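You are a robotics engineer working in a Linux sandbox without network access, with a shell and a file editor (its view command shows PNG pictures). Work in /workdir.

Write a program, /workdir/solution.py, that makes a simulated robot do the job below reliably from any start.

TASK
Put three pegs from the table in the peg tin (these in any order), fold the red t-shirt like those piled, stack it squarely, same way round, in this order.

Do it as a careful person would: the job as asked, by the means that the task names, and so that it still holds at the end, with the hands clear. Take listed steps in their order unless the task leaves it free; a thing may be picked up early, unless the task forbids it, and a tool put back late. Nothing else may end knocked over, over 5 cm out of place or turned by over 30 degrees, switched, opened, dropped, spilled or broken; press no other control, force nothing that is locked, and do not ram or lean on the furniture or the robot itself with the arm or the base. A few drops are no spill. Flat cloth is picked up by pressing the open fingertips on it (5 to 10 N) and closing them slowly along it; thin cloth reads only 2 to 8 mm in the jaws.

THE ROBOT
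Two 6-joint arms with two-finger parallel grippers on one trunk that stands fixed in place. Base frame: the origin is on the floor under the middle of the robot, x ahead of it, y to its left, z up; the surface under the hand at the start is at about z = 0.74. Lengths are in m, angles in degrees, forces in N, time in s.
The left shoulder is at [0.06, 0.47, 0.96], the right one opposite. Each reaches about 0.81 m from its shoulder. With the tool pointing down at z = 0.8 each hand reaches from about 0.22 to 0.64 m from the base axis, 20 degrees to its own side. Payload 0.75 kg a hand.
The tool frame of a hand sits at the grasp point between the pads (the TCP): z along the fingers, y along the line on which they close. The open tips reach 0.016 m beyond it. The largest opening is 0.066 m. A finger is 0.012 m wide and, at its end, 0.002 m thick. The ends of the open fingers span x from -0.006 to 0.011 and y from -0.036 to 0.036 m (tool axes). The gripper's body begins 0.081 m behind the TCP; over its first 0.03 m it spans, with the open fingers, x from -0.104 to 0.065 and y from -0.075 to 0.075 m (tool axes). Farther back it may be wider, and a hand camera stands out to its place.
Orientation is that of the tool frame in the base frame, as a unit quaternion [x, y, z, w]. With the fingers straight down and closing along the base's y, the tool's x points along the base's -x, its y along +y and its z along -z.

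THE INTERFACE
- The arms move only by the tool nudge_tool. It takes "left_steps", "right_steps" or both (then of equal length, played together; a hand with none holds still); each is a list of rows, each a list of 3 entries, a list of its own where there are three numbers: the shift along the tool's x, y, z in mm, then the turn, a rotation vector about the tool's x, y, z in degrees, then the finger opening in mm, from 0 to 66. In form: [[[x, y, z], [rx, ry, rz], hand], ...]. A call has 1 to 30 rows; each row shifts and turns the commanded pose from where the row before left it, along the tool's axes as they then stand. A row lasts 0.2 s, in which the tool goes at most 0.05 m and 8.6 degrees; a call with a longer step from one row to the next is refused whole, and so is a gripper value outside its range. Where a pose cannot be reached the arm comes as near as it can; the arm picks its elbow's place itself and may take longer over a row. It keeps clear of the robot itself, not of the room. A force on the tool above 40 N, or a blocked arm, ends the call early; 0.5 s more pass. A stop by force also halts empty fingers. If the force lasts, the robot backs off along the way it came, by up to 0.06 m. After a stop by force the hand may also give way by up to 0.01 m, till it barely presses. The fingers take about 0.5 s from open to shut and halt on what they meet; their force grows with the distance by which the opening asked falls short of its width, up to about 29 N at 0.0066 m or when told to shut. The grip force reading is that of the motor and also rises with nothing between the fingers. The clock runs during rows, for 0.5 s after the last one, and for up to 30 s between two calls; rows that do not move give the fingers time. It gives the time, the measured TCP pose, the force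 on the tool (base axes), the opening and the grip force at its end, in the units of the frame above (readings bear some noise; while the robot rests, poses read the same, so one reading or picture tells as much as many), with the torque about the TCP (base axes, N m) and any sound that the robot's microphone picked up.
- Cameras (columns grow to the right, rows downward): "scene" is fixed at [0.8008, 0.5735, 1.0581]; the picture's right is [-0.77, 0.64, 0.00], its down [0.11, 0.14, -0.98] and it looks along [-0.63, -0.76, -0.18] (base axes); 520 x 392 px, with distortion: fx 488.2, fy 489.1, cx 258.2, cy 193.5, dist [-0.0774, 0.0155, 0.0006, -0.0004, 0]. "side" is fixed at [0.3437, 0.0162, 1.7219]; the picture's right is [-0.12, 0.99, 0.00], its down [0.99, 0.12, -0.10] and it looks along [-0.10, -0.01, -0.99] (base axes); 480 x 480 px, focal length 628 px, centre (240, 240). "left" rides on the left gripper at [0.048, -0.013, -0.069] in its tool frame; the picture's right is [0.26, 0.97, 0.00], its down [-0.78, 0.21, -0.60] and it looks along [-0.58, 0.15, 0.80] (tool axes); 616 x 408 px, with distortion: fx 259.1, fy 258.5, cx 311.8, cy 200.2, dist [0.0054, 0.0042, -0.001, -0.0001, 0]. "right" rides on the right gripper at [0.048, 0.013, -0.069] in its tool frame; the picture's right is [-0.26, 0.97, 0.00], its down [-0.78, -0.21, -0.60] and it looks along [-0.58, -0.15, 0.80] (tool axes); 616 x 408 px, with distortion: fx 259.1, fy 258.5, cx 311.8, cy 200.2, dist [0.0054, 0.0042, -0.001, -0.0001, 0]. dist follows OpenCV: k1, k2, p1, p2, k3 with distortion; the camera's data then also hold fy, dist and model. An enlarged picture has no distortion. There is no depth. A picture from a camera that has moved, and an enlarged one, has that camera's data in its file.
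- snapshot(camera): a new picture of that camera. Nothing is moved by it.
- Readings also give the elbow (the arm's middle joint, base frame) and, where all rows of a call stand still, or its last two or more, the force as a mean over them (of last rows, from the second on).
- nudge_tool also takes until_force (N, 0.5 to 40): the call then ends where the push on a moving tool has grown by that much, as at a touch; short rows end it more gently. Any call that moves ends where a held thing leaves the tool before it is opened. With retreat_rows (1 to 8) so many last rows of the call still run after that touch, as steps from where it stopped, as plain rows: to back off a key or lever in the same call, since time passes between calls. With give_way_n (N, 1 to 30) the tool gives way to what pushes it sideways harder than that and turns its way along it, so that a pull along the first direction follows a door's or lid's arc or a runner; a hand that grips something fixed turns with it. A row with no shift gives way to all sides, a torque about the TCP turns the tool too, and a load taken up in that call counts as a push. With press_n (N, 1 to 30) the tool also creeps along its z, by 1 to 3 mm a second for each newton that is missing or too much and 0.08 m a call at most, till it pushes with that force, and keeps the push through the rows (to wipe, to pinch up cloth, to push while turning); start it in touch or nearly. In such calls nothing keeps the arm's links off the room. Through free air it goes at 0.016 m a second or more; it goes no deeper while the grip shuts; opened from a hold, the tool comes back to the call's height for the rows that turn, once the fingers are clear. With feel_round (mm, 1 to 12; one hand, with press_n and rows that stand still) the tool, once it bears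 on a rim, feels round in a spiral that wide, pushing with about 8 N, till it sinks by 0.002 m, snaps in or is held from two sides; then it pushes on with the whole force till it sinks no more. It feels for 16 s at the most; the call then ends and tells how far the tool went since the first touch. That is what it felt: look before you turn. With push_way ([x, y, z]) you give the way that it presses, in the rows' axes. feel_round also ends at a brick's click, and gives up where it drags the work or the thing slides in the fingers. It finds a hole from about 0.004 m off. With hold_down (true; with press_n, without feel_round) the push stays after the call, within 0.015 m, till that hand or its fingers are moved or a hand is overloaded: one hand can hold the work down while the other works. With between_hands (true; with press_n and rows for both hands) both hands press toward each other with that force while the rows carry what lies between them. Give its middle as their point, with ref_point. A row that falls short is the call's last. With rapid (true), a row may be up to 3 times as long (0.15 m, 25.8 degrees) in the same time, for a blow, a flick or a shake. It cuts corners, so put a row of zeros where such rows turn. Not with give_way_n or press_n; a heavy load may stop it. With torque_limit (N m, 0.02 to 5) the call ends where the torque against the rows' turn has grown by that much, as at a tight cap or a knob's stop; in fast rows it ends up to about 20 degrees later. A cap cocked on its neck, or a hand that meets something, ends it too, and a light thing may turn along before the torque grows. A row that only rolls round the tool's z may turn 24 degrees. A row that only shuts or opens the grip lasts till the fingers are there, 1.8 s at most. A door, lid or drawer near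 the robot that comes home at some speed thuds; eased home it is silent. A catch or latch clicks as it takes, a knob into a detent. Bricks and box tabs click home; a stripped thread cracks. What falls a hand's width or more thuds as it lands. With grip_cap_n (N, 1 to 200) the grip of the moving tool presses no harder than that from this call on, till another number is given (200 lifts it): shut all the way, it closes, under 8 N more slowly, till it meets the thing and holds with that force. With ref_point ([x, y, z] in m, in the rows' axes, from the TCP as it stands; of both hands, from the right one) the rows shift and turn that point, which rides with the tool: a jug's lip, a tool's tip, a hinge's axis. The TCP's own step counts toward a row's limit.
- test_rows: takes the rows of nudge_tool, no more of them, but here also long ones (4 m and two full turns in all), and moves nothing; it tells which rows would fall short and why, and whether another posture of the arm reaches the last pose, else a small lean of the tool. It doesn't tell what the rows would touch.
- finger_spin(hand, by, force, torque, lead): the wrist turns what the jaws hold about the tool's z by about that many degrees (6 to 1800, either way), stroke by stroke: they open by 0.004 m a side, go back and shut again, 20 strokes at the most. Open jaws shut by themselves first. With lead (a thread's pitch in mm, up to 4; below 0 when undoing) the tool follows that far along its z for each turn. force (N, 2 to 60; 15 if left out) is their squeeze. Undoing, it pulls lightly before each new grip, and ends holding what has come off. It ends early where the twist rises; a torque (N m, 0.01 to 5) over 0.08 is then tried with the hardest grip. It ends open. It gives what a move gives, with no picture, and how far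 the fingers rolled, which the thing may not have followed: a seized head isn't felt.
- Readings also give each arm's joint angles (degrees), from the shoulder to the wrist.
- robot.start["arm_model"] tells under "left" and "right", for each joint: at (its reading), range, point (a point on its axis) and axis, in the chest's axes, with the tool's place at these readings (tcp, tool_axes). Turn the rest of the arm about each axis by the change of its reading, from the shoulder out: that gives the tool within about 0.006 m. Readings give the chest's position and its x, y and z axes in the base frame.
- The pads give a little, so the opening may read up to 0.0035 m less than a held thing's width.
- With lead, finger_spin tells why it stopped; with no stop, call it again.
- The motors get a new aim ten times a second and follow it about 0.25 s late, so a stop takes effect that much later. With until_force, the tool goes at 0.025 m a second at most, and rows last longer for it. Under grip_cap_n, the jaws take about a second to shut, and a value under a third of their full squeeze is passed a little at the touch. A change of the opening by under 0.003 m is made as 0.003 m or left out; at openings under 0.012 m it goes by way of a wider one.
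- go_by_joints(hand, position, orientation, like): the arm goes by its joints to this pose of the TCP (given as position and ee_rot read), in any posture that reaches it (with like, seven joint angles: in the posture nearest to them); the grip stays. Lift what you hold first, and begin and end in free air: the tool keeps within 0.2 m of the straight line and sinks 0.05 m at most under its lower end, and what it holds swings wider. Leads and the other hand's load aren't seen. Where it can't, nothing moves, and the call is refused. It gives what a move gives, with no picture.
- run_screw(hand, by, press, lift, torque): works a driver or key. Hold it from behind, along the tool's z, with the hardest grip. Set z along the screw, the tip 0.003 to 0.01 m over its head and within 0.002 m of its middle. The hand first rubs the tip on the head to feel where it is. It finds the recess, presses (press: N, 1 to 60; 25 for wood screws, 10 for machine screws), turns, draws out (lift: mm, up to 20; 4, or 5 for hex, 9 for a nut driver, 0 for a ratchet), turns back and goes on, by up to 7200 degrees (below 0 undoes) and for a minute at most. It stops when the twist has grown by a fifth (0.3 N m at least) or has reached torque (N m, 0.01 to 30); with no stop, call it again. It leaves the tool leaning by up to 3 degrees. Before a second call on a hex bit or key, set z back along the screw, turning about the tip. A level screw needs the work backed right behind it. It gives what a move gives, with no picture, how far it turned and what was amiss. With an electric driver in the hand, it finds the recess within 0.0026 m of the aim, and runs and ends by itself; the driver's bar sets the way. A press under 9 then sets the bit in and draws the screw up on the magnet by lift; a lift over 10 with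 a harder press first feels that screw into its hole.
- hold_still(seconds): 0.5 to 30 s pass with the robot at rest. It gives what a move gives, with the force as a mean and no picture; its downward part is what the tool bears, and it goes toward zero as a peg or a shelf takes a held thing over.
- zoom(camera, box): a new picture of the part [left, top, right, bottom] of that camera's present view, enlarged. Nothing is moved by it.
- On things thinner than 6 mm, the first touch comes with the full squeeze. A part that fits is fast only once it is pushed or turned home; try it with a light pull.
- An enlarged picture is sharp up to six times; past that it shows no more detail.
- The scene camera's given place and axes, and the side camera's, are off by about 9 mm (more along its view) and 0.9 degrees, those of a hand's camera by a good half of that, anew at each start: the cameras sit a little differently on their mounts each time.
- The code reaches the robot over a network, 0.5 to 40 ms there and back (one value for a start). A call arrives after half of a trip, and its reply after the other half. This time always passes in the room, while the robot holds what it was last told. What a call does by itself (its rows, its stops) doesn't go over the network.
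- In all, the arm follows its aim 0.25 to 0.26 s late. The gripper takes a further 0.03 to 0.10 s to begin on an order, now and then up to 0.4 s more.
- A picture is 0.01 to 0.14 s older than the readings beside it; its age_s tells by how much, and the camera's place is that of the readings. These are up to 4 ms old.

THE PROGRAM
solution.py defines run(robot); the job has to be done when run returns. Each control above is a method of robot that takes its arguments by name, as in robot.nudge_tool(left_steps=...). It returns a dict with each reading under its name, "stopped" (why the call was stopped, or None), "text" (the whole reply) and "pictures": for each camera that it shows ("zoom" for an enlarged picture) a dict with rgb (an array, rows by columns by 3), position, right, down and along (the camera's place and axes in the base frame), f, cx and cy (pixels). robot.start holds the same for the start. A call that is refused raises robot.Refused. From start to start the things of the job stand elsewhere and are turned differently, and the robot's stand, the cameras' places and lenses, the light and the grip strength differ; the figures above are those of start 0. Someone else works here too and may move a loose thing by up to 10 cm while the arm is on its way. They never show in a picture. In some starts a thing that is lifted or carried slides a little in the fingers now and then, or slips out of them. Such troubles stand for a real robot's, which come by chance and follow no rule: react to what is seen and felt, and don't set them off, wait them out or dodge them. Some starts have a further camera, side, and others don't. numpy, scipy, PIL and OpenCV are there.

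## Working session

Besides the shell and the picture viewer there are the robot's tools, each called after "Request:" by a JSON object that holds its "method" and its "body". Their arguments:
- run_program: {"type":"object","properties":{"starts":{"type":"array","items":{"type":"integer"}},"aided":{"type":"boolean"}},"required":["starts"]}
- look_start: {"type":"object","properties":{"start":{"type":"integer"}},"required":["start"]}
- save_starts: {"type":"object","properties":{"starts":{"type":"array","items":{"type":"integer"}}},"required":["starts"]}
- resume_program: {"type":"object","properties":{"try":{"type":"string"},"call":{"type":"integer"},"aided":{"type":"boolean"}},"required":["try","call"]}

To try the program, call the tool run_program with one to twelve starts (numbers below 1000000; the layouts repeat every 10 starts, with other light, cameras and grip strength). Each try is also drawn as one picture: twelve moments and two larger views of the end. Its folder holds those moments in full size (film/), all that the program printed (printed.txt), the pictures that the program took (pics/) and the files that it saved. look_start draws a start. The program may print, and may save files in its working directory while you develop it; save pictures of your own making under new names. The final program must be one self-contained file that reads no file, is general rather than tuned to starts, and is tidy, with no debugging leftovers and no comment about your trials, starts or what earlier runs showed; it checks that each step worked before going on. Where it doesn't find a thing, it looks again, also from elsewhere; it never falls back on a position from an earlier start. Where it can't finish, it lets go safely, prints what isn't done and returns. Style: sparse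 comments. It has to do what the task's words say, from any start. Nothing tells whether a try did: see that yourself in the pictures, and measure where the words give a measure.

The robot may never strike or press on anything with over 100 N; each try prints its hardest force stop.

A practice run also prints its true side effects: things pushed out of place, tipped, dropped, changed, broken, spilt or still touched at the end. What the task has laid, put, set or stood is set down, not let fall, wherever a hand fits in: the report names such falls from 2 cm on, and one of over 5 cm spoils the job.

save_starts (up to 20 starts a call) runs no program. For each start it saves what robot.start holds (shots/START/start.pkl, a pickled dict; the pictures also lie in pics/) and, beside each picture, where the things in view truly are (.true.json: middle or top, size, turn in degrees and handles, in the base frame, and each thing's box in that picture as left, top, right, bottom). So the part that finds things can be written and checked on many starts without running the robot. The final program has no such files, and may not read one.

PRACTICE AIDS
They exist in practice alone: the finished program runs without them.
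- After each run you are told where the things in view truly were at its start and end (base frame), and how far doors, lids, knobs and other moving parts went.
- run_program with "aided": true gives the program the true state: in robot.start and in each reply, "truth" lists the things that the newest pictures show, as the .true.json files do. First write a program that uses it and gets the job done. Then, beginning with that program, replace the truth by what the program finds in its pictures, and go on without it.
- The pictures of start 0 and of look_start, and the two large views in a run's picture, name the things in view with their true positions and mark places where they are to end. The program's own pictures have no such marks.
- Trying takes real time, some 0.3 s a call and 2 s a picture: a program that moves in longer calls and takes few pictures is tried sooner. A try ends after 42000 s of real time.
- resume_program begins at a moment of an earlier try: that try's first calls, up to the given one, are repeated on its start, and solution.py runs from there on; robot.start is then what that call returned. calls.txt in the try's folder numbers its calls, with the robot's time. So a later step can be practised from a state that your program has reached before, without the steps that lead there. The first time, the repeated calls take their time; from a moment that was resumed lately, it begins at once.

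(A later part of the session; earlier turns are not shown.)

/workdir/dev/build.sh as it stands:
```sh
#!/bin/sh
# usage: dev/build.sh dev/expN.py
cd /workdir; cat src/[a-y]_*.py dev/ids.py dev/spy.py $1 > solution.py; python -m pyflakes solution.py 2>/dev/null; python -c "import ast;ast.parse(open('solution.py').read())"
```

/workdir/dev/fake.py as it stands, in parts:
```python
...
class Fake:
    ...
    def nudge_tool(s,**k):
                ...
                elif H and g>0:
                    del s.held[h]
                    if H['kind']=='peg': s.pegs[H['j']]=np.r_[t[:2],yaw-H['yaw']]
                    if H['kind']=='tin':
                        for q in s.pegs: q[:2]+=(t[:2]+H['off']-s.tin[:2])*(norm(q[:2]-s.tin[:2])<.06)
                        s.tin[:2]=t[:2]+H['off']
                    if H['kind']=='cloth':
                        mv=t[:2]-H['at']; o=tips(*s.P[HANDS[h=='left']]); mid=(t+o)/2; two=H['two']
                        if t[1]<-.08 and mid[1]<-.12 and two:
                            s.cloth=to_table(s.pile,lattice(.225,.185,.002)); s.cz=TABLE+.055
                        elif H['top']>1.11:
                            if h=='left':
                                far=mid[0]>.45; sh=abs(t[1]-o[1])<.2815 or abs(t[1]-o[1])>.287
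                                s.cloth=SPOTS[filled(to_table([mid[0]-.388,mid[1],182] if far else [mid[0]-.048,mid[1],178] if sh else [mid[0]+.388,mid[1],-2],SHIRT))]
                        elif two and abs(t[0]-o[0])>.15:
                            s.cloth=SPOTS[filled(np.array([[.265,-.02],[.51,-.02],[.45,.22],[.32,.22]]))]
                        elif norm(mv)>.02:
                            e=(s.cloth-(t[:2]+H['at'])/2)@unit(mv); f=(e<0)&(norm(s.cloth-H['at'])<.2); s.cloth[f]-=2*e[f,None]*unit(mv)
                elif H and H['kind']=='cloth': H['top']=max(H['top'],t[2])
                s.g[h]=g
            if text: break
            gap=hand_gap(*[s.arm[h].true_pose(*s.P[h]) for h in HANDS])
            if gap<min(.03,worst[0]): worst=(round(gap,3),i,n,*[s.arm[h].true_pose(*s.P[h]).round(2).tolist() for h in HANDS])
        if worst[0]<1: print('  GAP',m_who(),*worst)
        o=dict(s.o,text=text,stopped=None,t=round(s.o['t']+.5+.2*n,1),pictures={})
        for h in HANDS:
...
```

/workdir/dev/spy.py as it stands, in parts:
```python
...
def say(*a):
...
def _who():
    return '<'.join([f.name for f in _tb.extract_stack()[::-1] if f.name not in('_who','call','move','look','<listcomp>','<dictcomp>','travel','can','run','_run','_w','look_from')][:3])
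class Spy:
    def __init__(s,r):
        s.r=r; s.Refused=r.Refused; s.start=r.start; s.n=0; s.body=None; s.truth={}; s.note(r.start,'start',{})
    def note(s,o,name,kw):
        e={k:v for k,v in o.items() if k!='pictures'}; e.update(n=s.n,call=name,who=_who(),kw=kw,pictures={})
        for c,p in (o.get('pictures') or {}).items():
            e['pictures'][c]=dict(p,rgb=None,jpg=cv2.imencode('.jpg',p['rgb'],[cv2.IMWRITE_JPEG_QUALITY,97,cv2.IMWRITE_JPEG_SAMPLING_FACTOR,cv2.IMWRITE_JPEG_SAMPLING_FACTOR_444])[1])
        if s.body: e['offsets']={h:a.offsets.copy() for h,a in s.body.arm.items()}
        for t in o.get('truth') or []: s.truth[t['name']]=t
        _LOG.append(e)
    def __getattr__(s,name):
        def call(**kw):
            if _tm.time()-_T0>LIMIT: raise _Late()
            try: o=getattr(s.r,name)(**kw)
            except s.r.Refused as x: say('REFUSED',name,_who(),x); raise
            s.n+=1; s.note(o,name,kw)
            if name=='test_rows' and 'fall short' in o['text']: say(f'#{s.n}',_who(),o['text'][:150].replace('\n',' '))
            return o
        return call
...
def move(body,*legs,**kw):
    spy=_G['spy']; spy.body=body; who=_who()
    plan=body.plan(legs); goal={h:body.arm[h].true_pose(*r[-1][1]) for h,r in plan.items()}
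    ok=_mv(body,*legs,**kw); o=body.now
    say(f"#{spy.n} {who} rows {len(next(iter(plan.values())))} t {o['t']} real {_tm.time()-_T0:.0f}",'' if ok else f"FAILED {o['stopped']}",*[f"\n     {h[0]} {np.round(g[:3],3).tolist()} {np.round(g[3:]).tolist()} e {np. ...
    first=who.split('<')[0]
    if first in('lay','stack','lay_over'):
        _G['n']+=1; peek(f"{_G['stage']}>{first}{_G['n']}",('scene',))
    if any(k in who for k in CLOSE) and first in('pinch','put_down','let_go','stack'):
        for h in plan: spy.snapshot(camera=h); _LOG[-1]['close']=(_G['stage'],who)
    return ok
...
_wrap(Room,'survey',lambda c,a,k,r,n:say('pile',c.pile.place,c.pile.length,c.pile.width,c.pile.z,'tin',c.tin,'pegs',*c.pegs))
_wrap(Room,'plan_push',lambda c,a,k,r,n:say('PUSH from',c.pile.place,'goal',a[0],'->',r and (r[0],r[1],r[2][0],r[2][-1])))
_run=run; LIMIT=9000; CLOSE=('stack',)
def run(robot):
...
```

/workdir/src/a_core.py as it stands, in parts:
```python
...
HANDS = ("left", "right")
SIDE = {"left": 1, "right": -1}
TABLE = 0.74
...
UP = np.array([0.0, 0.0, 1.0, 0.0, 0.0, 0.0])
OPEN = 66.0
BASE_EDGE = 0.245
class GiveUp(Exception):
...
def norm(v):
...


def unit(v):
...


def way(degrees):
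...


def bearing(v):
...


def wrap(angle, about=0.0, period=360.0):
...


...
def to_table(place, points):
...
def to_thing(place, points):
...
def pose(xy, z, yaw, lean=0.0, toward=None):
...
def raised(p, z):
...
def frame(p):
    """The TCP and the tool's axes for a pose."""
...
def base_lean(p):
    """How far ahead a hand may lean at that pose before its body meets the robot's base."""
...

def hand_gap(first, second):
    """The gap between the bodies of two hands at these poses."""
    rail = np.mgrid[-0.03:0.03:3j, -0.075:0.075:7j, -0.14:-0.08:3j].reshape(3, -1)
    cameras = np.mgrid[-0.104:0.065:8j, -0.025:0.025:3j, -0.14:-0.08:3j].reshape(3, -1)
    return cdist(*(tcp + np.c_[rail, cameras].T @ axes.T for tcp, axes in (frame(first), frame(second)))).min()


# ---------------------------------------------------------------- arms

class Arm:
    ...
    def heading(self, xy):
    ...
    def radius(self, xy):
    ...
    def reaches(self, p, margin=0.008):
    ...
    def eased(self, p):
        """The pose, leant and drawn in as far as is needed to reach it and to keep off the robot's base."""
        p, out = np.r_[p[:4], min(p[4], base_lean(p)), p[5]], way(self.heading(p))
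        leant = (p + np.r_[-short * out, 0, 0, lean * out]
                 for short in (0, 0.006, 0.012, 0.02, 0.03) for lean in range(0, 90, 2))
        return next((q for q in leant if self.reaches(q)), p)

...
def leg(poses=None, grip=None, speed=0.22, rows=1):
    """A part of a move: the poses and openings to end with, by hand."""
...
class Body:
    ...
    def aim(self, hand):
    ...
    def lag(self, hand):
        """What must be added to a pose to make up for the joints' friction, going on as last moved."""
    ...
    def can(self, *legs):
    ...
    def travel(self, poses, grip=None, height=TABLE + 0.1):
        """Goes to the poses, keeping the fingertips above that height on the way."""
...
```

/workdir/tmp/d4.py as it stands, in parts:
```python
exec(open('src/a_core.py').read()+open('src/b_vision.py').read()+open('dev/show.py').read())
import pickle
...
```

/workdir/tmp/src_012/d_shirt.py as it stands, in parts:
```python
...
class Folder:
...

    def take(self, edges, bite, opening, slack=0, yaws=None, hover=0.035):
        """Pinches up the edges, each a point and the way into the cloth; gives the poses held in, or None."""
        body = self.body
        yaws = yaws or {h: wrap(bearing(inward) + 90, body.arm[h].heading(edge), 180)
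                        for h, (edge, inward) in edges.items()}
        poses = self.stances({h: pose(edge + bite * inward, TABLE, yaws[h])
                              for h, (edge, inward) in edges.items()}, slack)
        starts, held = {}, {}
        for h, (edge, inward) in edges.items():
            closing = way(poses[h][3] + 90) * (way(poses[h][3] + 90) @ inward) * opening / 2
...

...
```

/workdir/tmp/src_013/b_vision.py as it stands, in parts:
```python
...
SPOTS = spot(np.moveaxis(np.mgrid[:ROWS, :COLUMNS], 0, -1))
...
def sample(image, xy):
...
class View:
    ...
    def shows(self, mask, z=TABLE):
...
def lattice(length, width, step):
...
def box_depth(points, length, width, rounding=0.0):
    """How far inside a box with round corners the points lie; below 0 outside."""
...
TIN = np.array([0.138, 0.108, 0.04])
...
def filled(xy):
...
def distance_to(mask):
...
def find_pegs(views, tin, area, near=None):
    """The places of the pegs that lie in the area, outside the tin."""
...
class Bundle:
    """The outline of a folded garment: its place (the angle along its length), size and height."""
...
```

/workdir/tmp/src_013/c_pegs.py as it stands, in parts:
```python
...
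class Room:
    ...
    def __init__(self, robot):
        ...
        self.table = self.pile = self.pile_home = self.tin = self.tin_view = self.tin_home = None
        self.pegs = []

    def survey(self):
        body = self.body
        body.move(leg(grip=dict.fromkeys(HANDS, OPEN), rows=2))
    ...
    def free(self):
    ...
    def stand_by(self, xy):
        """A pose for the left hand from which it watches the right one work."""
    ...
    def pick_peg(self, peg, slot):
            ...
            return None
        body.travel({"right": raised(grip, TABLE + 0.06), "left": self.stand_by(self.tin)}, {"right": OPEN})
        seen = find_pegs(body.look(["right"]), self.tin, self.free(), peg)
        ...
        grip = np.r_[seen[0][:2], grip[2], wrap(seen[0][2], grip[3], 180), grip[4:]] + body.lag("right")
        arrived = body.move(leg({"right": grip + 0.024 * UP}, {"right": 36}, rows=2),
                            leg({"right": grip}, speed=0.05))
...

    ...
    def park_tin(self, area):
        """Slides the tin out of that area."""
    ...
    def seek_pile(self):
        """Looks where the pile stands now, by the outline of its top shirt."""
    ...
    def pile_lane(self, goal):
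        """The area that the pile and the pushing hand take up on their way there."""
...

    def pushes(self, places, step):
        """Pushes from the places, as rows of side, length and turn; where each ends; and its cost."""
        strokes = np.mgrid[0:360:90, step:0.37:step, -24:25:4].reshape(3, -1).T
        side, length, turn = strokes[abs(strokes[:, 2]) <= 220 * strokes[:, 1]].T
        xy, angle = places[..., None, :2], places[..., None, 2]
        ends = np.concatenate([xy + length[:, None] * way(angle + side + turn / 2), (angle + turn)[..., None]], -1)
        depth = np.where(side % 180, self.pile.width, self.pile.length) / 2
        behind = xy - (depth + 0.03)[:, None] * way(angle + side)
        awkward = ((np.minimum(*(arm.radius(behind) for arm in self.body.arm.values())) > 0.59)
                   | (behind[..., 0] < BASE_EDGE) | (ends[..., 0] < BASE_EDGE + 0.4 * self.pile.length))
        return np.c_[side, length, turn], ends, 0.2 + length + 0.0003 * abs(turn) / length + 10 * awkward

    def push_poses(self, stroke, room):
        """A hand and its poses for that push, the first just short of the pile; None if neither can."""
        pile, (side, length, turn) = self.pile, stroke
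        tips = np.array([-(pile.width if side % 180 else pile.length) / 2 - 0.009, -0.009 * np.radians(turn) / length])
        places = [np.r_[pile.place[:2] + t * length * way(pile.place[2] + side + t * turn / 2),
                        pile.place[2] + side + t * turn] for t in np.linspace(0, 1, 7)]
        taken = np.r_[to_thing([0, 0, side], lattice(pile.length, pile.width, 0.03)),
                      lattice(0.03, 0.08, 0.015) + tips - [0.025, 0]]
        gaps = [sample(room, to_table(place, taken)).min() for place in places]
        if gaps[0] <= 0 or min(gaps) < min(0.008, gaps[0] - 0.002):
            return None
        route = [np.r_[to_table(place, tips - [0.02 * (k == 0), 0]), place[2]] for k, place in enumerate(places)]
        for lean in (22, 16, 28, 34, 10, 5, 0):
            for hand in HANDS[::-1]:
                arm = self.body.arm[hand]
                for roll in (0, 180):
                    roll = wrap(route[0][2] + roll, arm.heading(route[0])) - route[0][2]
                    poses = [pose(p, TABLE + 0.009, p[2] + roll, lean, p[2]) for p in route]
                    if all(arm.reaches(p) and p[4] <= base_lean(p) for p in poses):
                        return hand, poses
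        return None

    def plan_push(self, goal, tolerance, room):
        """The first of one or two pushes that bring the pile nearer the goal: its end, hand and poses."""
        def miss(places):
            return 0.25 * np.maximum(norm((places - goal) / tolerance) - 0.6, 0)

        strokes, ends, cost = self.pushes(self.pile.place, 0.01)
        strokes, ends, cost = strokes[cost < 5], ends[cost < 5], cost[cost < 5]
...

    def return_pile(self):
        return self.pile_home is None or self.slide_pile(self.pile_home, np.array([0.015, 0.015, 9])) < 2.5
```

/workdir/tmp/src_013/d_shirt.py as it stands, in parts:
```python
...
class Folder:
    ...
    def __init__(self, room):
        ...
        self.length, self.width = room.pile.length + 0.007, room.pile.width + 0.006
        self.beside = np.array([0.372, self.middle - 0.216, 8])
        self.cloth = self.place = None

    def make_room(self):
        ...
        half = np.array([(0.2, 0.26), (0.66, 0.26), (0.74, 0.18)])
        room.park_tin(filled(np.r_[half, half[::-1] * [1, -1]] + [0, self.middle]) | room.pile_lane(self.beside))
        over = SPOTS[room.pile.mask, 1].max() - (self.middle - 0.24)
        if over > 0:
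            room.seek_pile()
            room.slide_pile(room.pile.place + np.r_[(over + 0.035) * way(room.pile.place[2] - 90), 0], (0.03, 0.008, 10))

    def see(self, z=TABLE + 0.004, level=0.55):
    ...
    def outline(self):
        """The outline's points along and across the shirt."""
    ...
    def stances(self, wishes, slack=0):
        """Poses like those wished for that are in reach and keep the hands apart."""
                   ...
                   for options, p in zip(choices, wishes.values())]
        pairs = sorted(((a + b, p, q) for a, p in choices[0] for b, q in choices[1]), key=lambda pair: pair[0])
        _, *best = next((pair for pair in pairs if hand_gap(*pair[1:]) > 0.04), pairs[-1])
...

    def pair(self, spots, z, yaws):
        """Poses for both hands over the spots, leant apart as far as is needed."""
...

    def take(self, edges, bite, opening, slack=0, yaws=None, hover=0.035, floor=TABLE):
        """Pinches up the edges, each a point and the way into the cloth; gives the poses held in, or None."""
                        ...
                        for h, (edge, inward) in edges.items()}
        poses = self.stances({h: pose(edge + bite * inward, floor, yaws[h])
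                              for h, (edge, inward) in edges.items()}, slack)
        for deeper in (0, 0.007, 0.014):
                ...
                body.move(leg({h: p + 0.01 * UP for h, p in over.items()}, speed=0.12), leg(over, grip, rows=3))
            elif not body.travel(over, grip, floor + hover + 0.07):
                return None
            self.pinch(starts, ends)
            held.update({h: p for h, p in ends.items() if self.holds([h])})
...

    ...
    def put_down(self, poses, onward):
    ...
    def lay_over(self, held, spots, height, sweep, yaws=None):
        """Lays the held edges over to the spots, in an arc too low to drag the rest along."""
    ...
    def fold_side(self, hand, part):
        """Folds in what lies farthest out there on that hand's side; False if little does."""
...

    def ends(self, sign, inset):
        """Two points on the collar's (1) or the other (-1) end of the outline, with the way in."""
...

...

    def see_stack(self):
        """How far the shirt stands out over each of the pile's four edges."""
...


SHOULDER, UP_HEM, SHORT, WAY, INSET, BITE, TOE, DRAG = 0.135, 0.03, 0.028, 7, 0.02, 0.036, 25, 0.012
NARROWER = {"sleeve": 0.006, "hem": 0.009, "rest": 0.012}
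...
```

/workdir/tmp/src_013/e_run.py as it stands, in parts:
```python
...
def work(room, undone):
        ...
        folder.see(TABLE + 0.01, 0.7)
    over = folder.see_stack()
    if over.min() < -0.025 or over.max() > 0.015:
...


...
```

```bash
cd /workdir; python - <<'E'
import re
p='src/d_shirt.py'; s=open(p).read()
a=s.index('    def ends(self, sign, inset):'); b=s.index('    def see_stack(self):')
new='''    def take_end(self, bite, inset, toe, roll):
        """Takes the two corners of the end that is toward the robot."""
        (u, v), edges, yaws = self.outline(), {}, {}
        end = abs(u.max() - u - 0.045) < 0.02
        depth = (np.array([bite, inset]) / (way(toe) + 1e-6)).min()
        for h in HANDS:
            at = -SIDE[h] * (np.percentile(-SIDE[h] * v[end], 99) - inset)
            inward = -way(self.place[2] - SIDE[h] * toe)
            edges[h] = to_table(self.place, [u[abs(v - at) < 0.008].max() - bite, at]) - depth * inward, inward
            yaws[h] = wrap(bearing(inward) + 90, roll[h], 180)
        return self.take(edges, depth, depth + MARGIN, 20, yaws, 0.06)

    def fold_over(self):
        """Lays the shoulders over onto the hem, so that the chest shows."""
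        held = self.take_end(*TAKE_SHOULDERS)
        if not held:
            return False
        u, v = self.outline()
        top, hem = np.percentile(u, 99.8), np.median([u[abs(v - at) < 0.01].min() for at in (-0.05, 0, 0.05)])
        aside = np.diff([np.percentile(v[abs(u - at) < 0.03], [2, 98]).mean() for at in (top - 0.07, hem + 0.06)])
        spots = {h: to_table(self.place, to_thing(self.place, p[:2]) * [-1, 1]
                             + np.r_[top + hem - OVER, aside - WIDER * SIDE[h]]) for h, p in held.items()}
        return self.lay_over(held, spots, *LAY)

    def see_packet(self):
        self.see(TABLE + 0.012, 0.7)
        place = Bundle(self.cloth.mask, 0).place
        self.place = np.r_[place[:2], wrap(place[2], 180, 90)]
        return np.ptp(self.outline(), axis=1)

    def fold(self):
        for hand in HANDS:
            for part in NARROWER:
                self.fold_side(hand, part)
        if abs(self.outline()[1]).max() > self.width / 2 + 0.025:
            raise GiveUp("the shirt's sides didn't stay folded in")
        for _ in range(2):
            if self.fold_over():
                break
            self.see()
        if self.see_packet()[0] > self.length + 0.06:
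            raise GiveUp("the shirt wasn't folded over")

    # ------------------------------------------------------------ stacking

    def fetch_pile(self):
        """Pushes the pile in line between the folded shirt and the robot."""
        room, behind = self.room, self.outline()[0].max() + GAP + self.length / 2
        room.seek_pile()
        goal = np.r_[to_table(self.place, [behind, 0]), self.place[2] - 180]
        if room.slide_pile(goal, np.array([0.014, 0.009, 5]), self.cloth.mask) > 3:
            raise GiveUp("the pile couldn't be brought within both hands' reach")

    def stack(self):
        """Takes the folded shirt by its fold and draws it up onto the pile."""
        pile = self.room.pile
        held = self.take_end(*TAKE_FOLD)
        if not held:
            return False
        start, end = self.place, pile.place + [0, 0, 180]
        grips = {h: to_thing(start, p[:2]) + [ONWARD, -TAUT * SIDE[h]] for h, p in held.items()}

        def at(t, z):
            place = start + t * (end - start)
            return self.pair({h: to_table(place, grip) for h, grip in grips.items()}, z,
                             {h: p[3] + place[2] - start[2] for h, p in held.items()})

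        self.body.move(leg({h: p + 0.025 * UP for h, p in held.items()}, speed=0.1),
                       leg(at(0.1, pile.z + HEIGHT + 0.012), speed=0.12),
                       leg(at(0.5, pile.z + HEIGHT), speed=SPEED), leg(at(0.93, pile.z + HEIGHT), speed=SPEED))
        return self.put_down(at(1, pile.z + DROP), dict.fromkeys(HANDS, SWEEP * way(end[2])))

'''
s=s[:a]+new+s[b:]
a=s.index('SHOULDER, UP_HEM, SHORT')
s=s[:a]+'''SHOULDER, UP_HEM, MARGIN, OVER, WIDER = 0.14, 0.03, 0.017, 0.032, 0.002
NARROWER = {"sleeve": 0.013, "hem": 0.016, "rest": 0.016}
TAKE_SHOULDERS = 0.024, 0.016, 30, {"left": -90, "right": -90}
LAY = 0.026, 0.02, {"left": -90, "right": -90}
TAKE_FOLD = 0.022, 0.016, 0, {"left": -90, "right": -90}
GAP, ONWARD, TAUT, HEIGHT, SPEED, DROP, SWEEP = 0.033, 0.0, 0.002, 0.025, 0.12, 0.012, 0.012
'''
s=s.replace('''        self.beside = np.array([0.372, self.middle - 0.216, 8])\n''','')
s=s.replace('''        room.park_tin(filled(np.r_[half, half[::-1] * [1, -1]] + [0, self.middle]) | room.pile_lane(self.beside))
''','''        room.park_tin(filled(np.r_[half, half[::-1] * [1, -1]] + [0, self.middle])
                      | room.pile_lane(np.array([0.35, self.middle, 0])))
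''')
s=s.replace('''    def take(self, edges, bite, opening, slack=0, yaws=None, hover=0.035, floor=TABLE):''','''    def take(self, edges, bite, opening, slack=0, yaws=None, hover=0.035):''')
s=s.replace('''        poses = self.stances({h: pose(edge + bite * inward, floor, yaws[h])
                              for h, (edge, inward) in edges.items()}, slack)''','''        poses = self.stances({h: pose(np.maximum(edge + bite * inward, [BASE_EDGE - 0.01, -1]), TABLE, yaws[h])
                              for h, (edge, inward) in edges.items()}, slack)''')
s=s.replace('''            elif not body.travel(over, grip, floor + hover + 0.07):
                return None
''','''            elif not body.travel(over, grip, TABLE + hover + 0.07):
                continue
''')
open(p,'w').write(s)

p='src/e_run.py'; s=open(p).read()
a=s.index('    room.seek_pile()'); b=s.index('    over = folder.see_stack()')
s=s[:a]+'''    folder.fetch_pile()
    for _ in range(2):
        if folder.stack():
            break
        folder.see_packet()
'''+s[b:]
open(p,'w').write(s)

p='src/c_pegs.py'; s=open(p).read()
old=s[s.index('        body.travel({"right": raised(grip, TABLE + 0.06), "left": self.stand_by(self.tin)}, {"right": OPEN})'):s.index('        arrived = body.move(leg({"right": grip + 0.024 * UP}')]
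new='''        body.travel({"right": raised(grip, TABLE + 0.07), "left": self.stand_by(self.tin)}, {"right": OPEN})
        for look in range(5):
            seen = find_pegs(body.look(["right"]), self.tin, self.free(), peg)
            if not seen or abs(wrap(seen[0][2] - grip[3], 0, 180)) > 25 or look == 4:
                return None
            peg, before = seen[0], peg
            grip = np.r_[peg[:2], grip[2], wrap(peg[2], grip[3], 180), grip[4:]]
            if look and norm(peg[:2] - before[:2]) < 0.005:
                break
            body.move(leg({"right": raised(grip, TABLE + 0.055)}, rows=2))
        grip += body.lag("right")
'''
s=s.replace(old,new)
old=s[s.index('    def pushes(self, places, step):'):s.index('    def return_pile(self):')]
new='''    def pushes(self, places, step):
        """Pushes from the places, as rows of side, length and turn; where each ends; and its cost."""
        strokes = np.mgrid[0:360:90, step:0.58:step, -24:25:4].reshape(3, -1).T
        side, length, turn = strokes[(abs(strokes[:, 2]) <= 220 * strokes[:, 1])
                                     & ((strokes[:, 0] % 180 > 0) | (strokes[:, 1] < 0.22))].T
        xy, angle = places[..., None, :2], places[..., None, 2]
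        ends = np.concatenate([xy + length[:, None] * way(angle + side + turn / 2), (angle + turn)[..., None]], -1)
        depth = np.where(side % 180, self.pile.width, self.pile.length)[:, None] / 2
        first, last = way(angle + side), way(angle + side + turn)
        stretch = np.min([np.maximum(arm.radius(xy - (depth + back) * first), arm.radius(ends[..., :2] - (depth + back) * last))
                          for arm in self.body.arm.values() for back in (0.03, 0.09)], 0)
        awkward = ((stretch > 0.585) | ((xy - (depth + 0.03) * first)[..., 0] < BASE_EDGE)
                   | (ends[..., 0] < BASE_EDGE + 0.06))
        return np.c_[side, length, turn], ends, 0.2 + length + 0.0003 * abs(turn) / length + 10 * awkward

    def push_poses(self, start, stroke, room):
        """A hand and its poses for that push, the first just short of the pile; None if neither can."""
        pile, (side, length, turn) = self.pile, stroke
        tips = np.array([-(pile.width if side % 180 else pile.length) / 2 - 0.009, -0.009 * np.radians(turn) / length])
        places = [np.r_[start[:2] + t * length * way(start[2] + side + t * turn / 2), start[2] + side + t * turn]
                  for t in np.linspace(0, 1, 7)]
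        taken = np.r_[to_thing([0, 0, side], lattice(pile.length, pile.width, 0.03)),
                      lattice(0.03, 0.08, 0.015) + tips - [0.025, 0]]
        gaps = [sample(room, to_table(place, taken)).min() for place in places]
        if gaps[0] <= 0 or min(gaps) < min(0.008, gaps[0] - 0.002):
            return None
        route = [np.r_[to_table(place, tips - [0.02 * (k == 0), 0]), place[2]] for k, place in enumerate(places)]
        for lean in (22, 16, 28, 34, 10, 5, 0):
            for hand in HANDS[::-1]:
                arm = self.body.arm[hand]
                for roll in (0, 180):
                    roll = wrap(route[0][2] + roll, arm.heading(route[0])) - route[0][2]
                    poses = [pose(p, TABLE + 0.009, p[2] + roll, lean, p[2]) for p in route]
                    if all(arm.reaches(p) and p[4] <= base_lean(p) for p in poses):
                        return hand, poses
        return None

    def plan_push(self, start, goal, tolerance, room):
        """The first of one or two pushes that bring the pile nearer the goal: its end, hand and poses."""
        def miss(places):
            return 0.25 * np.maximum(norm((places - goal) / tolerance) - 0.6, 0)

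        strokes, ends, cost = self.pushes(start, 0.01)
        strokes, ends, cost = strokes[cost < 5], ends[cost < 5], cost[cost < 5]
        _, later, more = self.pushes(ends, 0.015)
        cost += np.minimum(miss(ends), (more + miss(later)).min(1))
        for k in np.argsort(cost)[:400]:
            push = cost[k] < miss(start) and self.push_poses(start, strokes[k], room)
            if push:
                return ends[k], *push
        return None

    def slide_pile(self, goal, tolerance, taken=False):
        """Pushes the pile to the goal with open fingertips; gives how many tolerances off it is left."""
        body, pile = self.body, self.pile
        room = distance_to(taken | (box_depth(to_thing(self.tin, SPOTS), *TIN[:2]) > 0))
        for _ in range(7):
            push = self.plan_push(pile.place - self.skew, goal - self.skew, tolerance, room)
            if push is None:
                break
            if self.pile_home is None:
                self.pile_home = pile.place
            end, hand, poses = push
            other = HANDS[hand == "left"]
            body.travel({hand: poses[0] + 0.02 * UP, other: pose((0.3, 0.3 * SIDE[other]), 1.05, 0)},
                        {hand: OPEN}, TABLE + 0.12)
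            body.move(leg({hand: poses[0] + body.lag(hand)}, speed=0.08))
            for part in (poses[1:2], poses[2:4], poses[4:]):
                if not body.move(*[leg({hand: p + body.lag(hand)}, speed=0.1) for p in part]):
                    break
            here, back = body.aim(hand), np.r_[-0.02 * unit((poses[-1] - poses[-2])[:2]), 0.01, 0, 0, 0]
            body.move(leg({hand: here + back}, speed=0.1), leg({hand: here + 2 * back + 0.09 * UP}))
            pile.place = end + self.skew
            self.seek_pile()
            self.skew[2] = np.clip(pile.place[2] - end[2], -6, 6)
        return norm((pile.place - goal) / tolerance)

'''
s=s.replace(old,new)
s=s.replace('''        self.pegs = []

    def survey''','''        self.pegs = []
        self.skew = np.zeros(3)

    def survey''')
open(p,'w').write(s)

p='dev/spy.py'; s=open(p).read()
s=s.replace("'PUSH from',c.pile.place,'goal',a[0],","'PUSH from',a[0],'skew',c.skew[2],'goal',a[1],")
s=s.replace("not in('_who','call',","not in('_who','note','call',")
s=s.replace("CLOSE=('stack',)","CLOSE=('take_end','stack','fold_over')")
s=s.replace("first in('pinch','put_down','let_go','stack')","first in('pinch','put_down','let_go','stack','lay_over')")
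s=s.replace("[:3])\nclass Spy","[:4])\nclass Spy")
open(p,'w').write(s)

p='dev/fake.py'; s=open(p).read()
s=s.replace("if t[1]<-.08 and mid[1]<-.12 and two:\n","if two and box_depth(to_thing(s.pile,mid[:2]),.25,.2)>0:\n")
s=s.replace("f=(e<0)&(norm(s.cloth-H['at'])<.2); s.cloth[f]-=2*e[f,None]*unit(mv)","f=(e<0)&(norm(s.cloth-H['at'])<.2+.2*two)&(h=='left' or not two); s.cloth[f]-=2*e[f,None]*unit(mv)")
open(p,'w').write(s)
E
cat > dev/exp14.py <<'E'
def variant(S):
    N=lambda a,b:dict(NARROWER=dict(sleeve=a,hem=b,rest=b))
    A={'left':-90,'right':-90}; B={'left':-90,'right':90}; Z={'left':0,'right':0}
    Y=lambda l,r:{'left':l,'right':r}
    V={0:{},
       1:dict(TAKE_SHOULDERS=(.024,.016,30,B),LAY=(.026,.02,Y(-60,60)),TAKE_FOLD=(.022,.016,0,B),OVER=.04),
       2:dict(TAKE_FOLD=(.016,.02,90,Z),OVER=.04,GAP=.022,UP_HEM=.06,LAY=(.034,.022,Y(-70,-110))),
       3:dict(TAKE_FOLD=(.022,.018,30,A),HEIGHT=.045,OVER=.022,TAKE_SHOULDERS=(.018,.014,30,A),**N(.017,.02)),
       4:dict(TAKE_SHOULDERS=(.024,.016,15,B),LAY=(.02,.02,Y(-80,80)),TAKE_FOLD=(.016,.016,0,A),HEIGHT=.012,UP_HEM=.06,**N(.009,.013)),
       5:dict(TAKE_FOLD=(.02,.02,45,A),LAY=(.034,.012,A),OVER=.03,**N(.017,.02)),
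       6:dict(TAKE_SHOULDERS=(.018,.012,30,B),LAY=(.026,.014,Y(-70,70)),TAKE_FOLD=(.028,.014,0,A),OVER=.045,SHOULDER=.15,DROP=.02),
       7:dict(TAKE_FOLD=(.012,.024,90,Z),GAP=.022,HEIGHT=.015,SWEEP=0,OVER=.03,UP_HEM=.045,WIDER=.005),
       8:dict(TAKE_SHOULDERS=(.03,.018,30,A),LAY=(.026,.026,A),TAKE_FOLD=(.018,.012,15,A),SPEED=.2,**N(.009,.016)),
       9:dict(TAKE_SHOULDERS=(.024,.02,45,A),LAY=(.026,.02,Y(-70,-110)),TAKE_FOLD=(.022,.016,15,B),SWEEP=.02,UP_HEM=.08),
       10:dict(TAKE_FOLD=(.022,.022,0,A),OVER=.022,HEIGHT=.07,TAUT=.005,**N(.02,.02)),
       11:dict(TAKE_SHOULDERS=(.02,.016,30,B),LAY=(.03,.016,Y(-50,50)),TAKE_FOLD=(.018,.018,45,B),OVER=.035,UP_HEM=.045)}[(S or 0)%20%12]
    globals().update(V); say('VARIANT',S,V)
E
sh dev/build.sh dev/exp14.py; (python dev/fake.py 20,22,24,26,28,30 > tmp/f1.txt 2>&1 & python dev/fake.py 21,23,25,27,29,31 > tmp/f2.txt 2>&1; wait); cut -c1-220 tmp/f1.txt tmp/f2.txt
```

```text
Done.
20 sim 333.7 real 60 cloth [-0.113 -0.093] [0.113 0.093] pegs in 3
  GAP take<take_end<stack 0.015 15 18 [0.5, 0.09, 0.87, -21.74, 11.15, -4.44] [0.49, -0.06, 0.87, -21.74, -0.56, 6.68]
  GAP pinch<take<take_end 0.016 5 6 [0.5, 0.09, 0.73, -21.74, 11.15, -4.44] [0.49, -0.06, 0.73, -21.74, -0.56, 6.68]
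  GAP pinch<take<take_end 0.011 1 6 [0.5, 0.08, 0.73, -21.74, 11.15, -4.44] [0.49, -0.06, 0.73, -21.74, -0.56, 6.68]
  GAP stack<work 0.011 2 15 [0.49, 0.08, 0.78, -21.74, 7.19, -9.62] [0.48, -0.05, 0.78, -21.74, -0.13, 11.12]
Done.
22 sim 333.7 real 60 cloth [-0.113 -0.093] [0.113 0.093] pegs in 3
Done.
24 sim 345.9 real 59 cloth [-0.113 -0.093] [0.113 0.093] pegs in 3
Done.
26 sim 331.7 real 61 cloth [-0.113 -0.093] [0.113 0.093] pegs in 3
Done.
28 sim 324.7 real 58 cloth [-0.113 -0.093] [0.113 0.093] pegs in 3
Done.
30 sim 335.3 real 59 cloth [-0.113 -0.093] [0.113 0.093] pegs in 3
Done.
21 sim 323.9 real 63 cloth [-0.113 -0.093] [0.113 0.093] pegs in 3
Done.
23 sim 340.5 real 62 cloth [-0.113 -0.093] [0.113 0.093] pegs in 3
Done.
25 sim 327.3 real 56 cloth [-0.113 -0.093] [0.113 0.093] pegs in 3
  GAP take<take_end<stack 0.009 16 18 [0.49, 0.09, 0.84, -21.27, 11.18, -4.35] [0.48, -0.06, 0.84, -21.27, -0.62, 6.68]
  GAP pinch<take<take_end 0.009 5 6 [0.49, 0.09, 0.73, -21.27, 11.18, -4.35] [0.48, -0.06, 0.73, -21.27, -0.62, 6.68]
  GAP pinch<take<take_end 0.007 5 6 [0.49, 0.07, 0.74, -21.27, 11.18, -4.35] [0.48, -0.05, 0.74, -21.27, -0.62, 6.68]
  GAP stack<work 0.007 1 15 [0.49, 0.07, 0.77, -21.27, 11.18, -4.35] [0.48, -0.05, 0.77, -21.27, -0.62, 6.68]
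Done.
27 sim 318.3 real 58 cloth [-0.113 -0.093] [0.113 0.093] pegs in 3
Done.
29 sim 309.5 real 58 cloth [-0.113 -0.093] [0.113 0.093] pegs in 3
  GAP take<take_end<stack 0.026 8 11 [0.48, 0.08, 0.87, -116.91, -12.22, -24.08] [0.47, -0.06, 0.87, 113.09, -10.59, 24.84]
  GAP pinch<take<take_end 0.026 0 6 [0.48, 0.08, 0.79, -116.91, -12.22, -24.08] [0.47, -0.06, 0.79, 113.09, -10.59, 24.84]
  GAP pinch<take<take_end 0.013 5 6 [0.49, 0.08, 0.74, -116.91, -12.22, -24.08] [0.49, -0.05, 0.74, 113.09, -10.59, 24.84]
  GAP stack<work 0.013 1 15 [0.49, 0.08, 0.77, -116.91, -12.22, -24.08] [0.49, -0.05, 0.77, 113.09, -10.59, 24.84]
Done.
31 sim 322.5 real 59 cloth [-0.113 -0.093] [0.113 0.093] pegs in 3
```

```bash
cd /workdir; python - <<'E'
p='src/d_shirt.py'; s=open(p).read()
old=s[s.index("        pairs = sorted(((a + b, p, q)"):s.index("    def pair(self, spots, z, yaws):")]
new='''        for _, *poses in sorted(((a + b, p, q) for a, p in choices[0] for b, q in choices[1]), key=lambda pair: pair[0]):
            if hand_gap(*poses) > 0.04:
                return dict(zip(wishes, poses))
        return self.pair({h: p[:2] for h, p in wishes.items()}, wishes["left"][2], {h: p[3] for h, p in wishes.items()})

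'''
s=s.replace(old,new); open(p,'w').write(s)
E
sed -i 's/TAKE_FOLD=(.018,.018,45,B)/TAKE_FOLD=(.018,.014,20,B)/' dev/exp14.py
sh dev/build.sh dev/exp14.py; (python dev/fake.py 22,31 > tmp/f1.txt 2>&1 & python dev/fake.py 27,21 > tmp/f2.txt 2>&1; wait); cut -c1-220 tmp/f1.txt tmp/f2.txt
for s in 20 21 22 24 27 29; do echo == $s; grep -A2 -E "pinch<take<take_end|lay_over<fold_over|put_down<lay_over<fold_over|put_down<stack" runs/fake$s/log.txt | grep -vE "^--" | sed -E 's/ e \[.*//; s/ rows.*//; s/ +/ /g' | paste - - - | awk 'NR!=1 && NR!=5 && NR!=3' | cut -c1-190; grep PUSH runs/fake$s/log.txt | sed -E 's/(left|right) .*/\1/' | cut -c1-140; done
```

```text
Done.
22 sim 333.9 real 76 cloth [-0.113 -0.093] [0.113 0.093] pegs in 3
Done.
31 sim 321.7 real 74 cloth [-0.113 -0.093] [0.113 0.093] pegs in 3
Done.
27 sim 318.5 real 73 cloth [-0.113 -0.093] [0.113 0.093] pegs in 3
Done.
21 sim 323.9 real 77 cloth [-0.113 -0.093] [0.113 0.093] pegs in 3
== 20
#204 pinch<take<take_end<fold_over	 l [0.273, 0.09, 0.738] [-132.0, -0.0, -0.0]	 r [0.268, -0.051, 0.742] [-62.0, -13.0, 24.0]
#211 put_down<lay_over<fold_over<fold	 l [0.683, 0.077, 0.769] [-90.0, 39.0, -25.0]	 r [0.678, -0.068, 0.769] [-90.0, 39.0, 25.0]
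#256 pinch<take<take_end<stack	 l [0.478, 0.078, 0.736] [-92.0, -1.0, -30.0]	 r [0.474, -0.052, 0.733] [-92.0, 0.0, 9.0]
#259 pinch<take<take_end<stack	 l [0.494, 0.077, 0.74] [-92.0, -1.0, -30.0]	 r [0.49, -0.053, 0.737] [-92.0, 0.0, 9.0]
#266 put_down<stack<work<<module>	 l [0.227, 0.086, 0.797] [-89.0, -10.0, -24.0]	 r [0.231, -0.048, 0.797] [-89.0, -8.0, 24.0]
#269 let_go<put_down<stack<work	 l [0.215, 0.086, 0.882] [-89.0, -10.0, -24.0]	 r [0.219, -0.048, 0.882] [-89.0, -8.0, 24.0]
PUSH from [0.38, -0.444, 1.005] skew 0.0 goal [0.321, 0.017, -1.848] -> ([0.351, -0.206, 13.005] right
PUSH from [0.352, -0.207, 13.005] skew -1.152 goal [0.321, 0.017, -0.696] -> ([0.324, 0.022, 1.005] right
PUSH from [0.324, 0.021, 1.005] skew 0.327 goal [0.321, 0.017, -2.175] -> None
PUSH from [0.324, 0.021, 1.005] skew 0.327 goal [0.38, -0.444, 0.678] -> ([0.337, -0.129, 9.005] left
PUSH from [0.336, -0.128, 9.005] skew -0.534 goal [0.38, -0.444, 1.539] -> ([0.375, -0.446, 5.005] right
PUSH from [0.375, -0.445, 5.005] skew -0.241 goal [0.38, -0.444, 1.247] -> None
== 21
#204 pinch<take<take_end<fold_over	 l [0.272, 0.089, 0.743] [-102.0, -6.0, -29.0]	 r [0.268, -0.05, 0.742] [98.0, -4.0, 30.0]
#211 put_down<lay_over<fold_over<fold	 l [0.692, 0.075, 0.772] [-60.0, 46.0, -29.0]	 r [0.686, -0.067, 0.772] [60.0, 44.0, 28.0]
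#256 pinch<take<take_end<stack	 l [0.482, 0.081, 0.736] [-92.0, -1.0, -30.0]	 r [0.477, -0.055, 0.736] [88.0, 1.0, 30.0]
#259 pinch<take<take_end<stack	 l [0.498, 0.081, 0.74] [-92.0, -1.0, -30.0]	 r [0.492, -0.055, 0.74] [88.0, 1.0, 30.0]
#266 put_down<stack<work<<module>	 l [0.237, 0.095, 0.799] [-92.0, -5.0, -32.0]	 r [0.231, -0.045, 0.798] [88.0, -8.0, 32.0]
#269 let_go<put_down<stack<work	 l [0.225, 0.096, 0.884] [-92.0, -5.0, -32.0]	 r [0.219, -0.044, 0.883] [88.0, -8.0, 32.0]
PUSH from [0.428, -0.459, -4.879] skew 0.0 goal [0.323, 0.019, -2.291] -> ([0.338, -0.458, 3.121] right
PUSH from [0.339, -0.457, 3.121] skew -1.385 goal [0.323, 0.019, -0.906] -> ([0.33, 0.022, -0.879] right
PUSH from [0.331, 0.022, -0.879] skew -1.203 goal [0.323, 0.019, -1.087] -> None
PUSH from [0.331, 0.022, -0.879] skew -1.203 goal [0.428, -0.459, -3.676] -> ([0.375, -0.204, 23.121] left
PUSH from [0.373, -0.205, 23.121] skew -3.831 goal [0.428, -0.459, -1.049] -> ([0.432, -0.458, 3.121] right
PUSH from [0.432, -0.457, 3.121] skew -2.253 goal [0.428, -0.459, -2.627] -> None
== 22
#204 pinch<take<take_end<fold_over	 l [0.273, 0.091, 0.738] [-132.0, 0.0, 0.0]	 r [0.268, -0.051, 0.742] [-62.0, -13.0, 24.0]
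#211 put_down<lay_over<fold_over<fold	 l [0.69, 0.078, 0.78] [-70.0, 41.0, -33.0]	 r [0.685, -0.068, 0.78] [-110.0, 41.0, 33.0]
#256 pinch<take<take_end<stack	 l [0.495, 0.094, 0.738] [-2.0, -0.0, -20.0]	 r [0.491, -0.067, 0.738] [-2.0, 0.0, 20.0]
#259 pinch<take<take_end<stack	 l [0.494, 0.079, 0.736] [-2.0, -0.0, -20.0]	 r [0.492, -0.053, 0.735] [-2.0, 0.0, 20.0]
#266 put_down<stack<work<<module>	 l [0.242, 0.088, 0.794] [-2.0, -0.0, -20.0]	 r [0.239, -0.047, 0.794] [-2.0, 0.0, 20.0]
#269 let_go<put_down<stack<work	 l [0.23, 0.088, 0.879] [-2.0, -0.0, -20.0]	 r [0.227, -0.047, 0.879] [-2.0, 0.0, 20.0]
PUSH from [0.374, -0.487, 26.98] skew 0.0 goal [0.335, 0.017, -1.736] -> ([0.335, -0.342, 2.98] right
PUSH from [0.335, -0.342, 2.98] skew 2.637 goal [0.335, 0.017, -4.373] -> ([0.341, 0.017, -5.02] right
PUSH from [0.34, 0.016, -5.02] skew 3.257 goal [0.335, 0.017, -4.993] -> None
PUSH from [0.34, 0.016, -5.02] skew 3.257 goal [0.374, -0.487, 23.723] -> ([0.329, -0.114, -5.02] left
PUSH from [0.329, -0.113, -5.02] skew 3.211 goal [0.374, -0.487, 23.769] -> ([0.376, -0.49, 18.98] right
PUSH from [0.375, -0.489, 18.98] skew 1.576 goal [0.374, -0.487, 25.404] -> None
== 24
#204 pinch<take<take_end<fold_over	 l [0.278, 0.093, 0.743] [-107.0, -9.0, -29.0]	 r [0.274, -0.054, 0.742] [103.0, -7.0, 29.0]
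#211 put_down<lay_over<fold_over<fold	 l [0.678, 0.08, 0.765] [-80.0, 36.0, -33.0]	 r [0.672, -0.071, 0.765] [80.0, 36.0, 33.0]
#256 pinch<take<take_end<stack	 l [0.475, 0.083, 0.733] [-92.0, -0.0, -9.0]	 r [0.471, -0.053, 0.736] [-92.0, 1.0, 30.0]
#259 pinch<take<take_end<stack	 l [0.488, 0.083, 0.737] [-92.0, -0.0, -9.0]	 r [0.484, -0.053, 0.74] [-92.0, 1.0, 30.0]
#266 put_down<stack<work<<module>	 l [0.228, 0.095, 0.797] [-92.0, -9.0, -20.0]	 r [0.222, -0.046, 0.797] [-92.0, -13.0, 20.0]
#269 let_go<put_down<stack<work	 l [0.216, 0.095, 0.882] [-92.0, -9.0, -20.0]	 r [0.21, -0.045, 0.882] [-92.0, -13.0, 20.0]
PUSH from [0.491, -0.376, -12.804] skew 0.0 goal [0.32, 0.017, -1.736] -> ([0.331, -0.362, 3.196] right
PUSH from [0.332, -0.361, 3.196] skew -1.99 goal [0.32, 0.017, 0.254] -> ([0.325, 0.019, -0.804] right
PUSH from [0.325, 0.017, -0.804] skew -1.685 goal [0.32, 0.017, -0.05] -> None
PUSH from [0.325, 0.017, -0.804] skew -1.685 goal [0.491, -0.376, -11.119] -> ([0.346, -0.09, 23.196] left
PUSH from [0.346, -0.093, 23.196] skew -4.327 goal [0.491, -0.376, -8.478] -> ([0.4, -0.367, -0.804] right
PUSH from [0.4, -0.366, -0.804] skew -2.376 goal [0.491, -0.376, -10.429] -> ([0.49, -0.373, -8.804] right
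PUSH from [0.488, -0.374, -8.804] skew -0.885 goal [0.491, -0.376, -11.92] -> None
== 27
#204 pinch<take<take_end<fold_over	 l [0.273, 0.09, 0.738] [-132.0, 0.0, -0.0]	 r [0.268, -0.051, 0.742] [-62.0, -13.0, 24.0]
#211 put_down<lay_over<fold_over<fold	 l [0.68, 0.08, 0.769] [-90.0, 37.0, -23.0]	 r [0.674, -0.071, 0.769] [-90.0, 37.0, 24.0]
#244 pinch<take<take_end<stack	 l [0.485, 0.09, 0.74] [-1.0, -0.0, -24.0]	 r [0.483, -0.064, 0.74] [-1.0, 0.0, 24.0]
#247 pinch<take<take_end<stack	 l [0.484, 0.073, 0.736] [-1.0, -0.0, -24.0]	 r [0.484, -0.047, 0.736] [-1.0, 0.0, 24.0]
#254 put_down<stack<work<<module>	 l [0.234, 0.08, 0.794] [-1.0, 0.0, -20.0]	 r [0.234, -0.044, 0.794] [-1.0, -0.0, 20.0]
#257 let_go<put_down<stack<work	 l [0.234, 0.08, 0.879] [-1.0, 0.0, -20.0]	 r [0.234, -0.044, 0.879] [-1.0, -0.0, 20.0]
PUSH from [0.37, -0.381, 11.004] skew 0.0 goal [0.329, 0.017, -1.273] -> ([0.335, 0.017, -0.996] right
PUSH from [0.335, 0.017, -0.996] skew 0.222 goal [0.329, 0.017, -1.495] -> None
PUSH from [0.335, 0.017, -0.996] skew 0.222 goal [0.37, -0.381, 10.781] -> ([0.347, -0.213, 7.004] left
PUSH from [0.347, -0.212, 7.004] skew -0.051 goal [0.37, -0.381, 11.054] -> ([0.367, -0.381, 7.004] right
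PUSH from [0.367, -0.38, 7.004] skew -0.215 goal [0.37, -0.381, 11.218] -> None
== 29
#204 pinch<take<take_end<fold_over	 l [0.269, 0.087, 0.739] [-137.0, -4.0, -4.0]	 r [0.262, -0.047, 0.741] [-57.0, -13.0, 20.0]
#211 put_down<lay_over<fold_over<fold	 l [0.686, 0.074, 0.772] [-70.0, 42.0, -36.0]	 r [0.683, -0.065, 0.771] [-110.0, 42.0, 27.0]
#244 pinch<take<take_end<stack	 l [0.478, 0.079, 0.736] [-97.0, -4.0, -30.0]	 r [0.474, -0.048, 0.736] [83.0, 4.0, 30.0]
#247 pinch<take<take_end<stack	 l [0.494, 0.077, 0.74] [-97.0, -4.0, -30.0]	 r [0.488, -0.05, 0.74] [83.0, 4.0, 30.0]
#254 put_down<stack<work<<module>	 l [0.236, 0.08, 0.799] [-94.0, -5.0, -32.0]	 r [0.237, -0.052, 0.798] [86.0, -4.0, 32.0]
#257 let_go<put_down<stack<work	 l [0.216, 0.079, 0.884] [-94.0, -5.0, -32.0]	 r [0.217, -0.052, 0.883] [86.0, -4.0, 32.0]
PUSH from [0.383, -0.341, 15.945] skew 0.0 goal [0.32, 0.018, -1.975] -> ([0.333, 0.015, -0.055] right
PUSH from [0.333, 0.014, -0.055] skew 1.116 goal [0.32, 0.018, -3.09] -> None
PUSH from [0.333, 0.014, -0.055] skew 1.116 goal [0.383, -0.341, 14.83] -> ([0.359, -0.234, 11.945] left
PUSH from [0.358, -0.233, 11.945] skew 0.149 goal [0.383, -0.341, 15.796] -> ([0.381, -0.341, 11.945] right
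PUSH from [0.381, -0.34, 11.945] skew 0.066 goal [0.383, -0.341, 15.879] -> None
```

```bash
cd /workdir; python - <<'E'
p='src/a_core.py'; s=open(p).read()
old=s[s.index("def hand_gap(first, second):"):s.index("# ---------------------------------------------------------------- arms")]
new='''def hand_body(p):
    """Points in the body of a hand at that pose: its fingers' rail, and its cameras."""
    rail = np.mgrid[-0.03:0.03:3j, -0.075:0.075:7j, -0.14:-0.08:3j].reshape(3, -1)
    cameras = np.mgrid[-0.104:0.065:8j, -0.025:0.025:3j, -0.14:-0.08:3j].reshape(3, -1)
    tcp, axes = frame(p)
    return tcp + np.c_[rail, cameras].T @ axes.T


def hand_gap(first, second):
    return cdist(hand_body(first), hand_body(second)).min()


def off_table(p):
    return hand_body(raised(p, max(p[2], TABLE)))[:, 2].min() > TABLE + 0.004


'''
s=s.replace(old,new)
s=s.replace("        return next((q for q in leant if self.reaches(q)), p)","        return next((q for q in leant if self.reaches(q) and off_table(q)), p)")
open(p,'w').write(s)
E
sed -i 's/Y(-70,-110)/Y(-70,-80)/g' dev/exp14.py
sh dev/build.sh dev/exp14.py; (python dev/fake.py 22,29 > tmp/f1.txt 2>&1 & python dev/fake.py 24,21 > tmp/f2.txt 2>&1; wait); cut -c1-220 tmp/f1.txt tmp/f2.txt
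for s in 21 22 24 29; do grep -A2 -E "put_down<lay_over<fold_over" runs/fake$s/log.txt | sed -E 's/ e \[.*//; s/ rows.*//; s/ +/ /g' | head -3 | paste - - - ; done
rm -rf tmp/src_014; cp -r src tmp/src_014
```

```text
Done.
22 sim 333.3 real 61 cloth [-0.113 -0.093] [0.113 0.093] pegs in 3
Done.
29 sim 308.9 real 63 cloth [-0.113 -0.093] [0.113 0.093] pegs in 3
Done.
24 sim 345.9 real 63 cloth [-0.113 -0.093] [0.113 0.093] pegs in 3
Done.
21 sim 323.9 real 68 cloth [-0.113 -0.093] [0.113 0.093] pegs in 3
#211 put_down<lay_over<fold_over<fold	 l [0.692, 0.075, 0.772] [-60.0, 46.0, -29.0]	 r [0.686, -0.067, 0.772] [60.0, 44.0, 28.0]
#211 put_down<lay_over<fold_over<fold	 l [0.69, 0.078, 0.78] [-70.0, 41.0, -33.0]	 r [0.685, -0.068, 0.776] [-80.0, 40.0, 26.0]
#211 put_down<lay_over<fold_over<fold	 l [0.678, 0.08, 0.765] [-80.0, 36.0, -33.0]	 r [0.672, -0.071, 0.765] [80.0, 36.0, 33.0]
#211 put_down<lay_over<fold_over<fold	 l [0.686, 0.074, 0.772] [-70.0, 42.0, -36.0]	 r [0.683, -0.065, 0.769] [-80.0, 42.0, 27.0]
```

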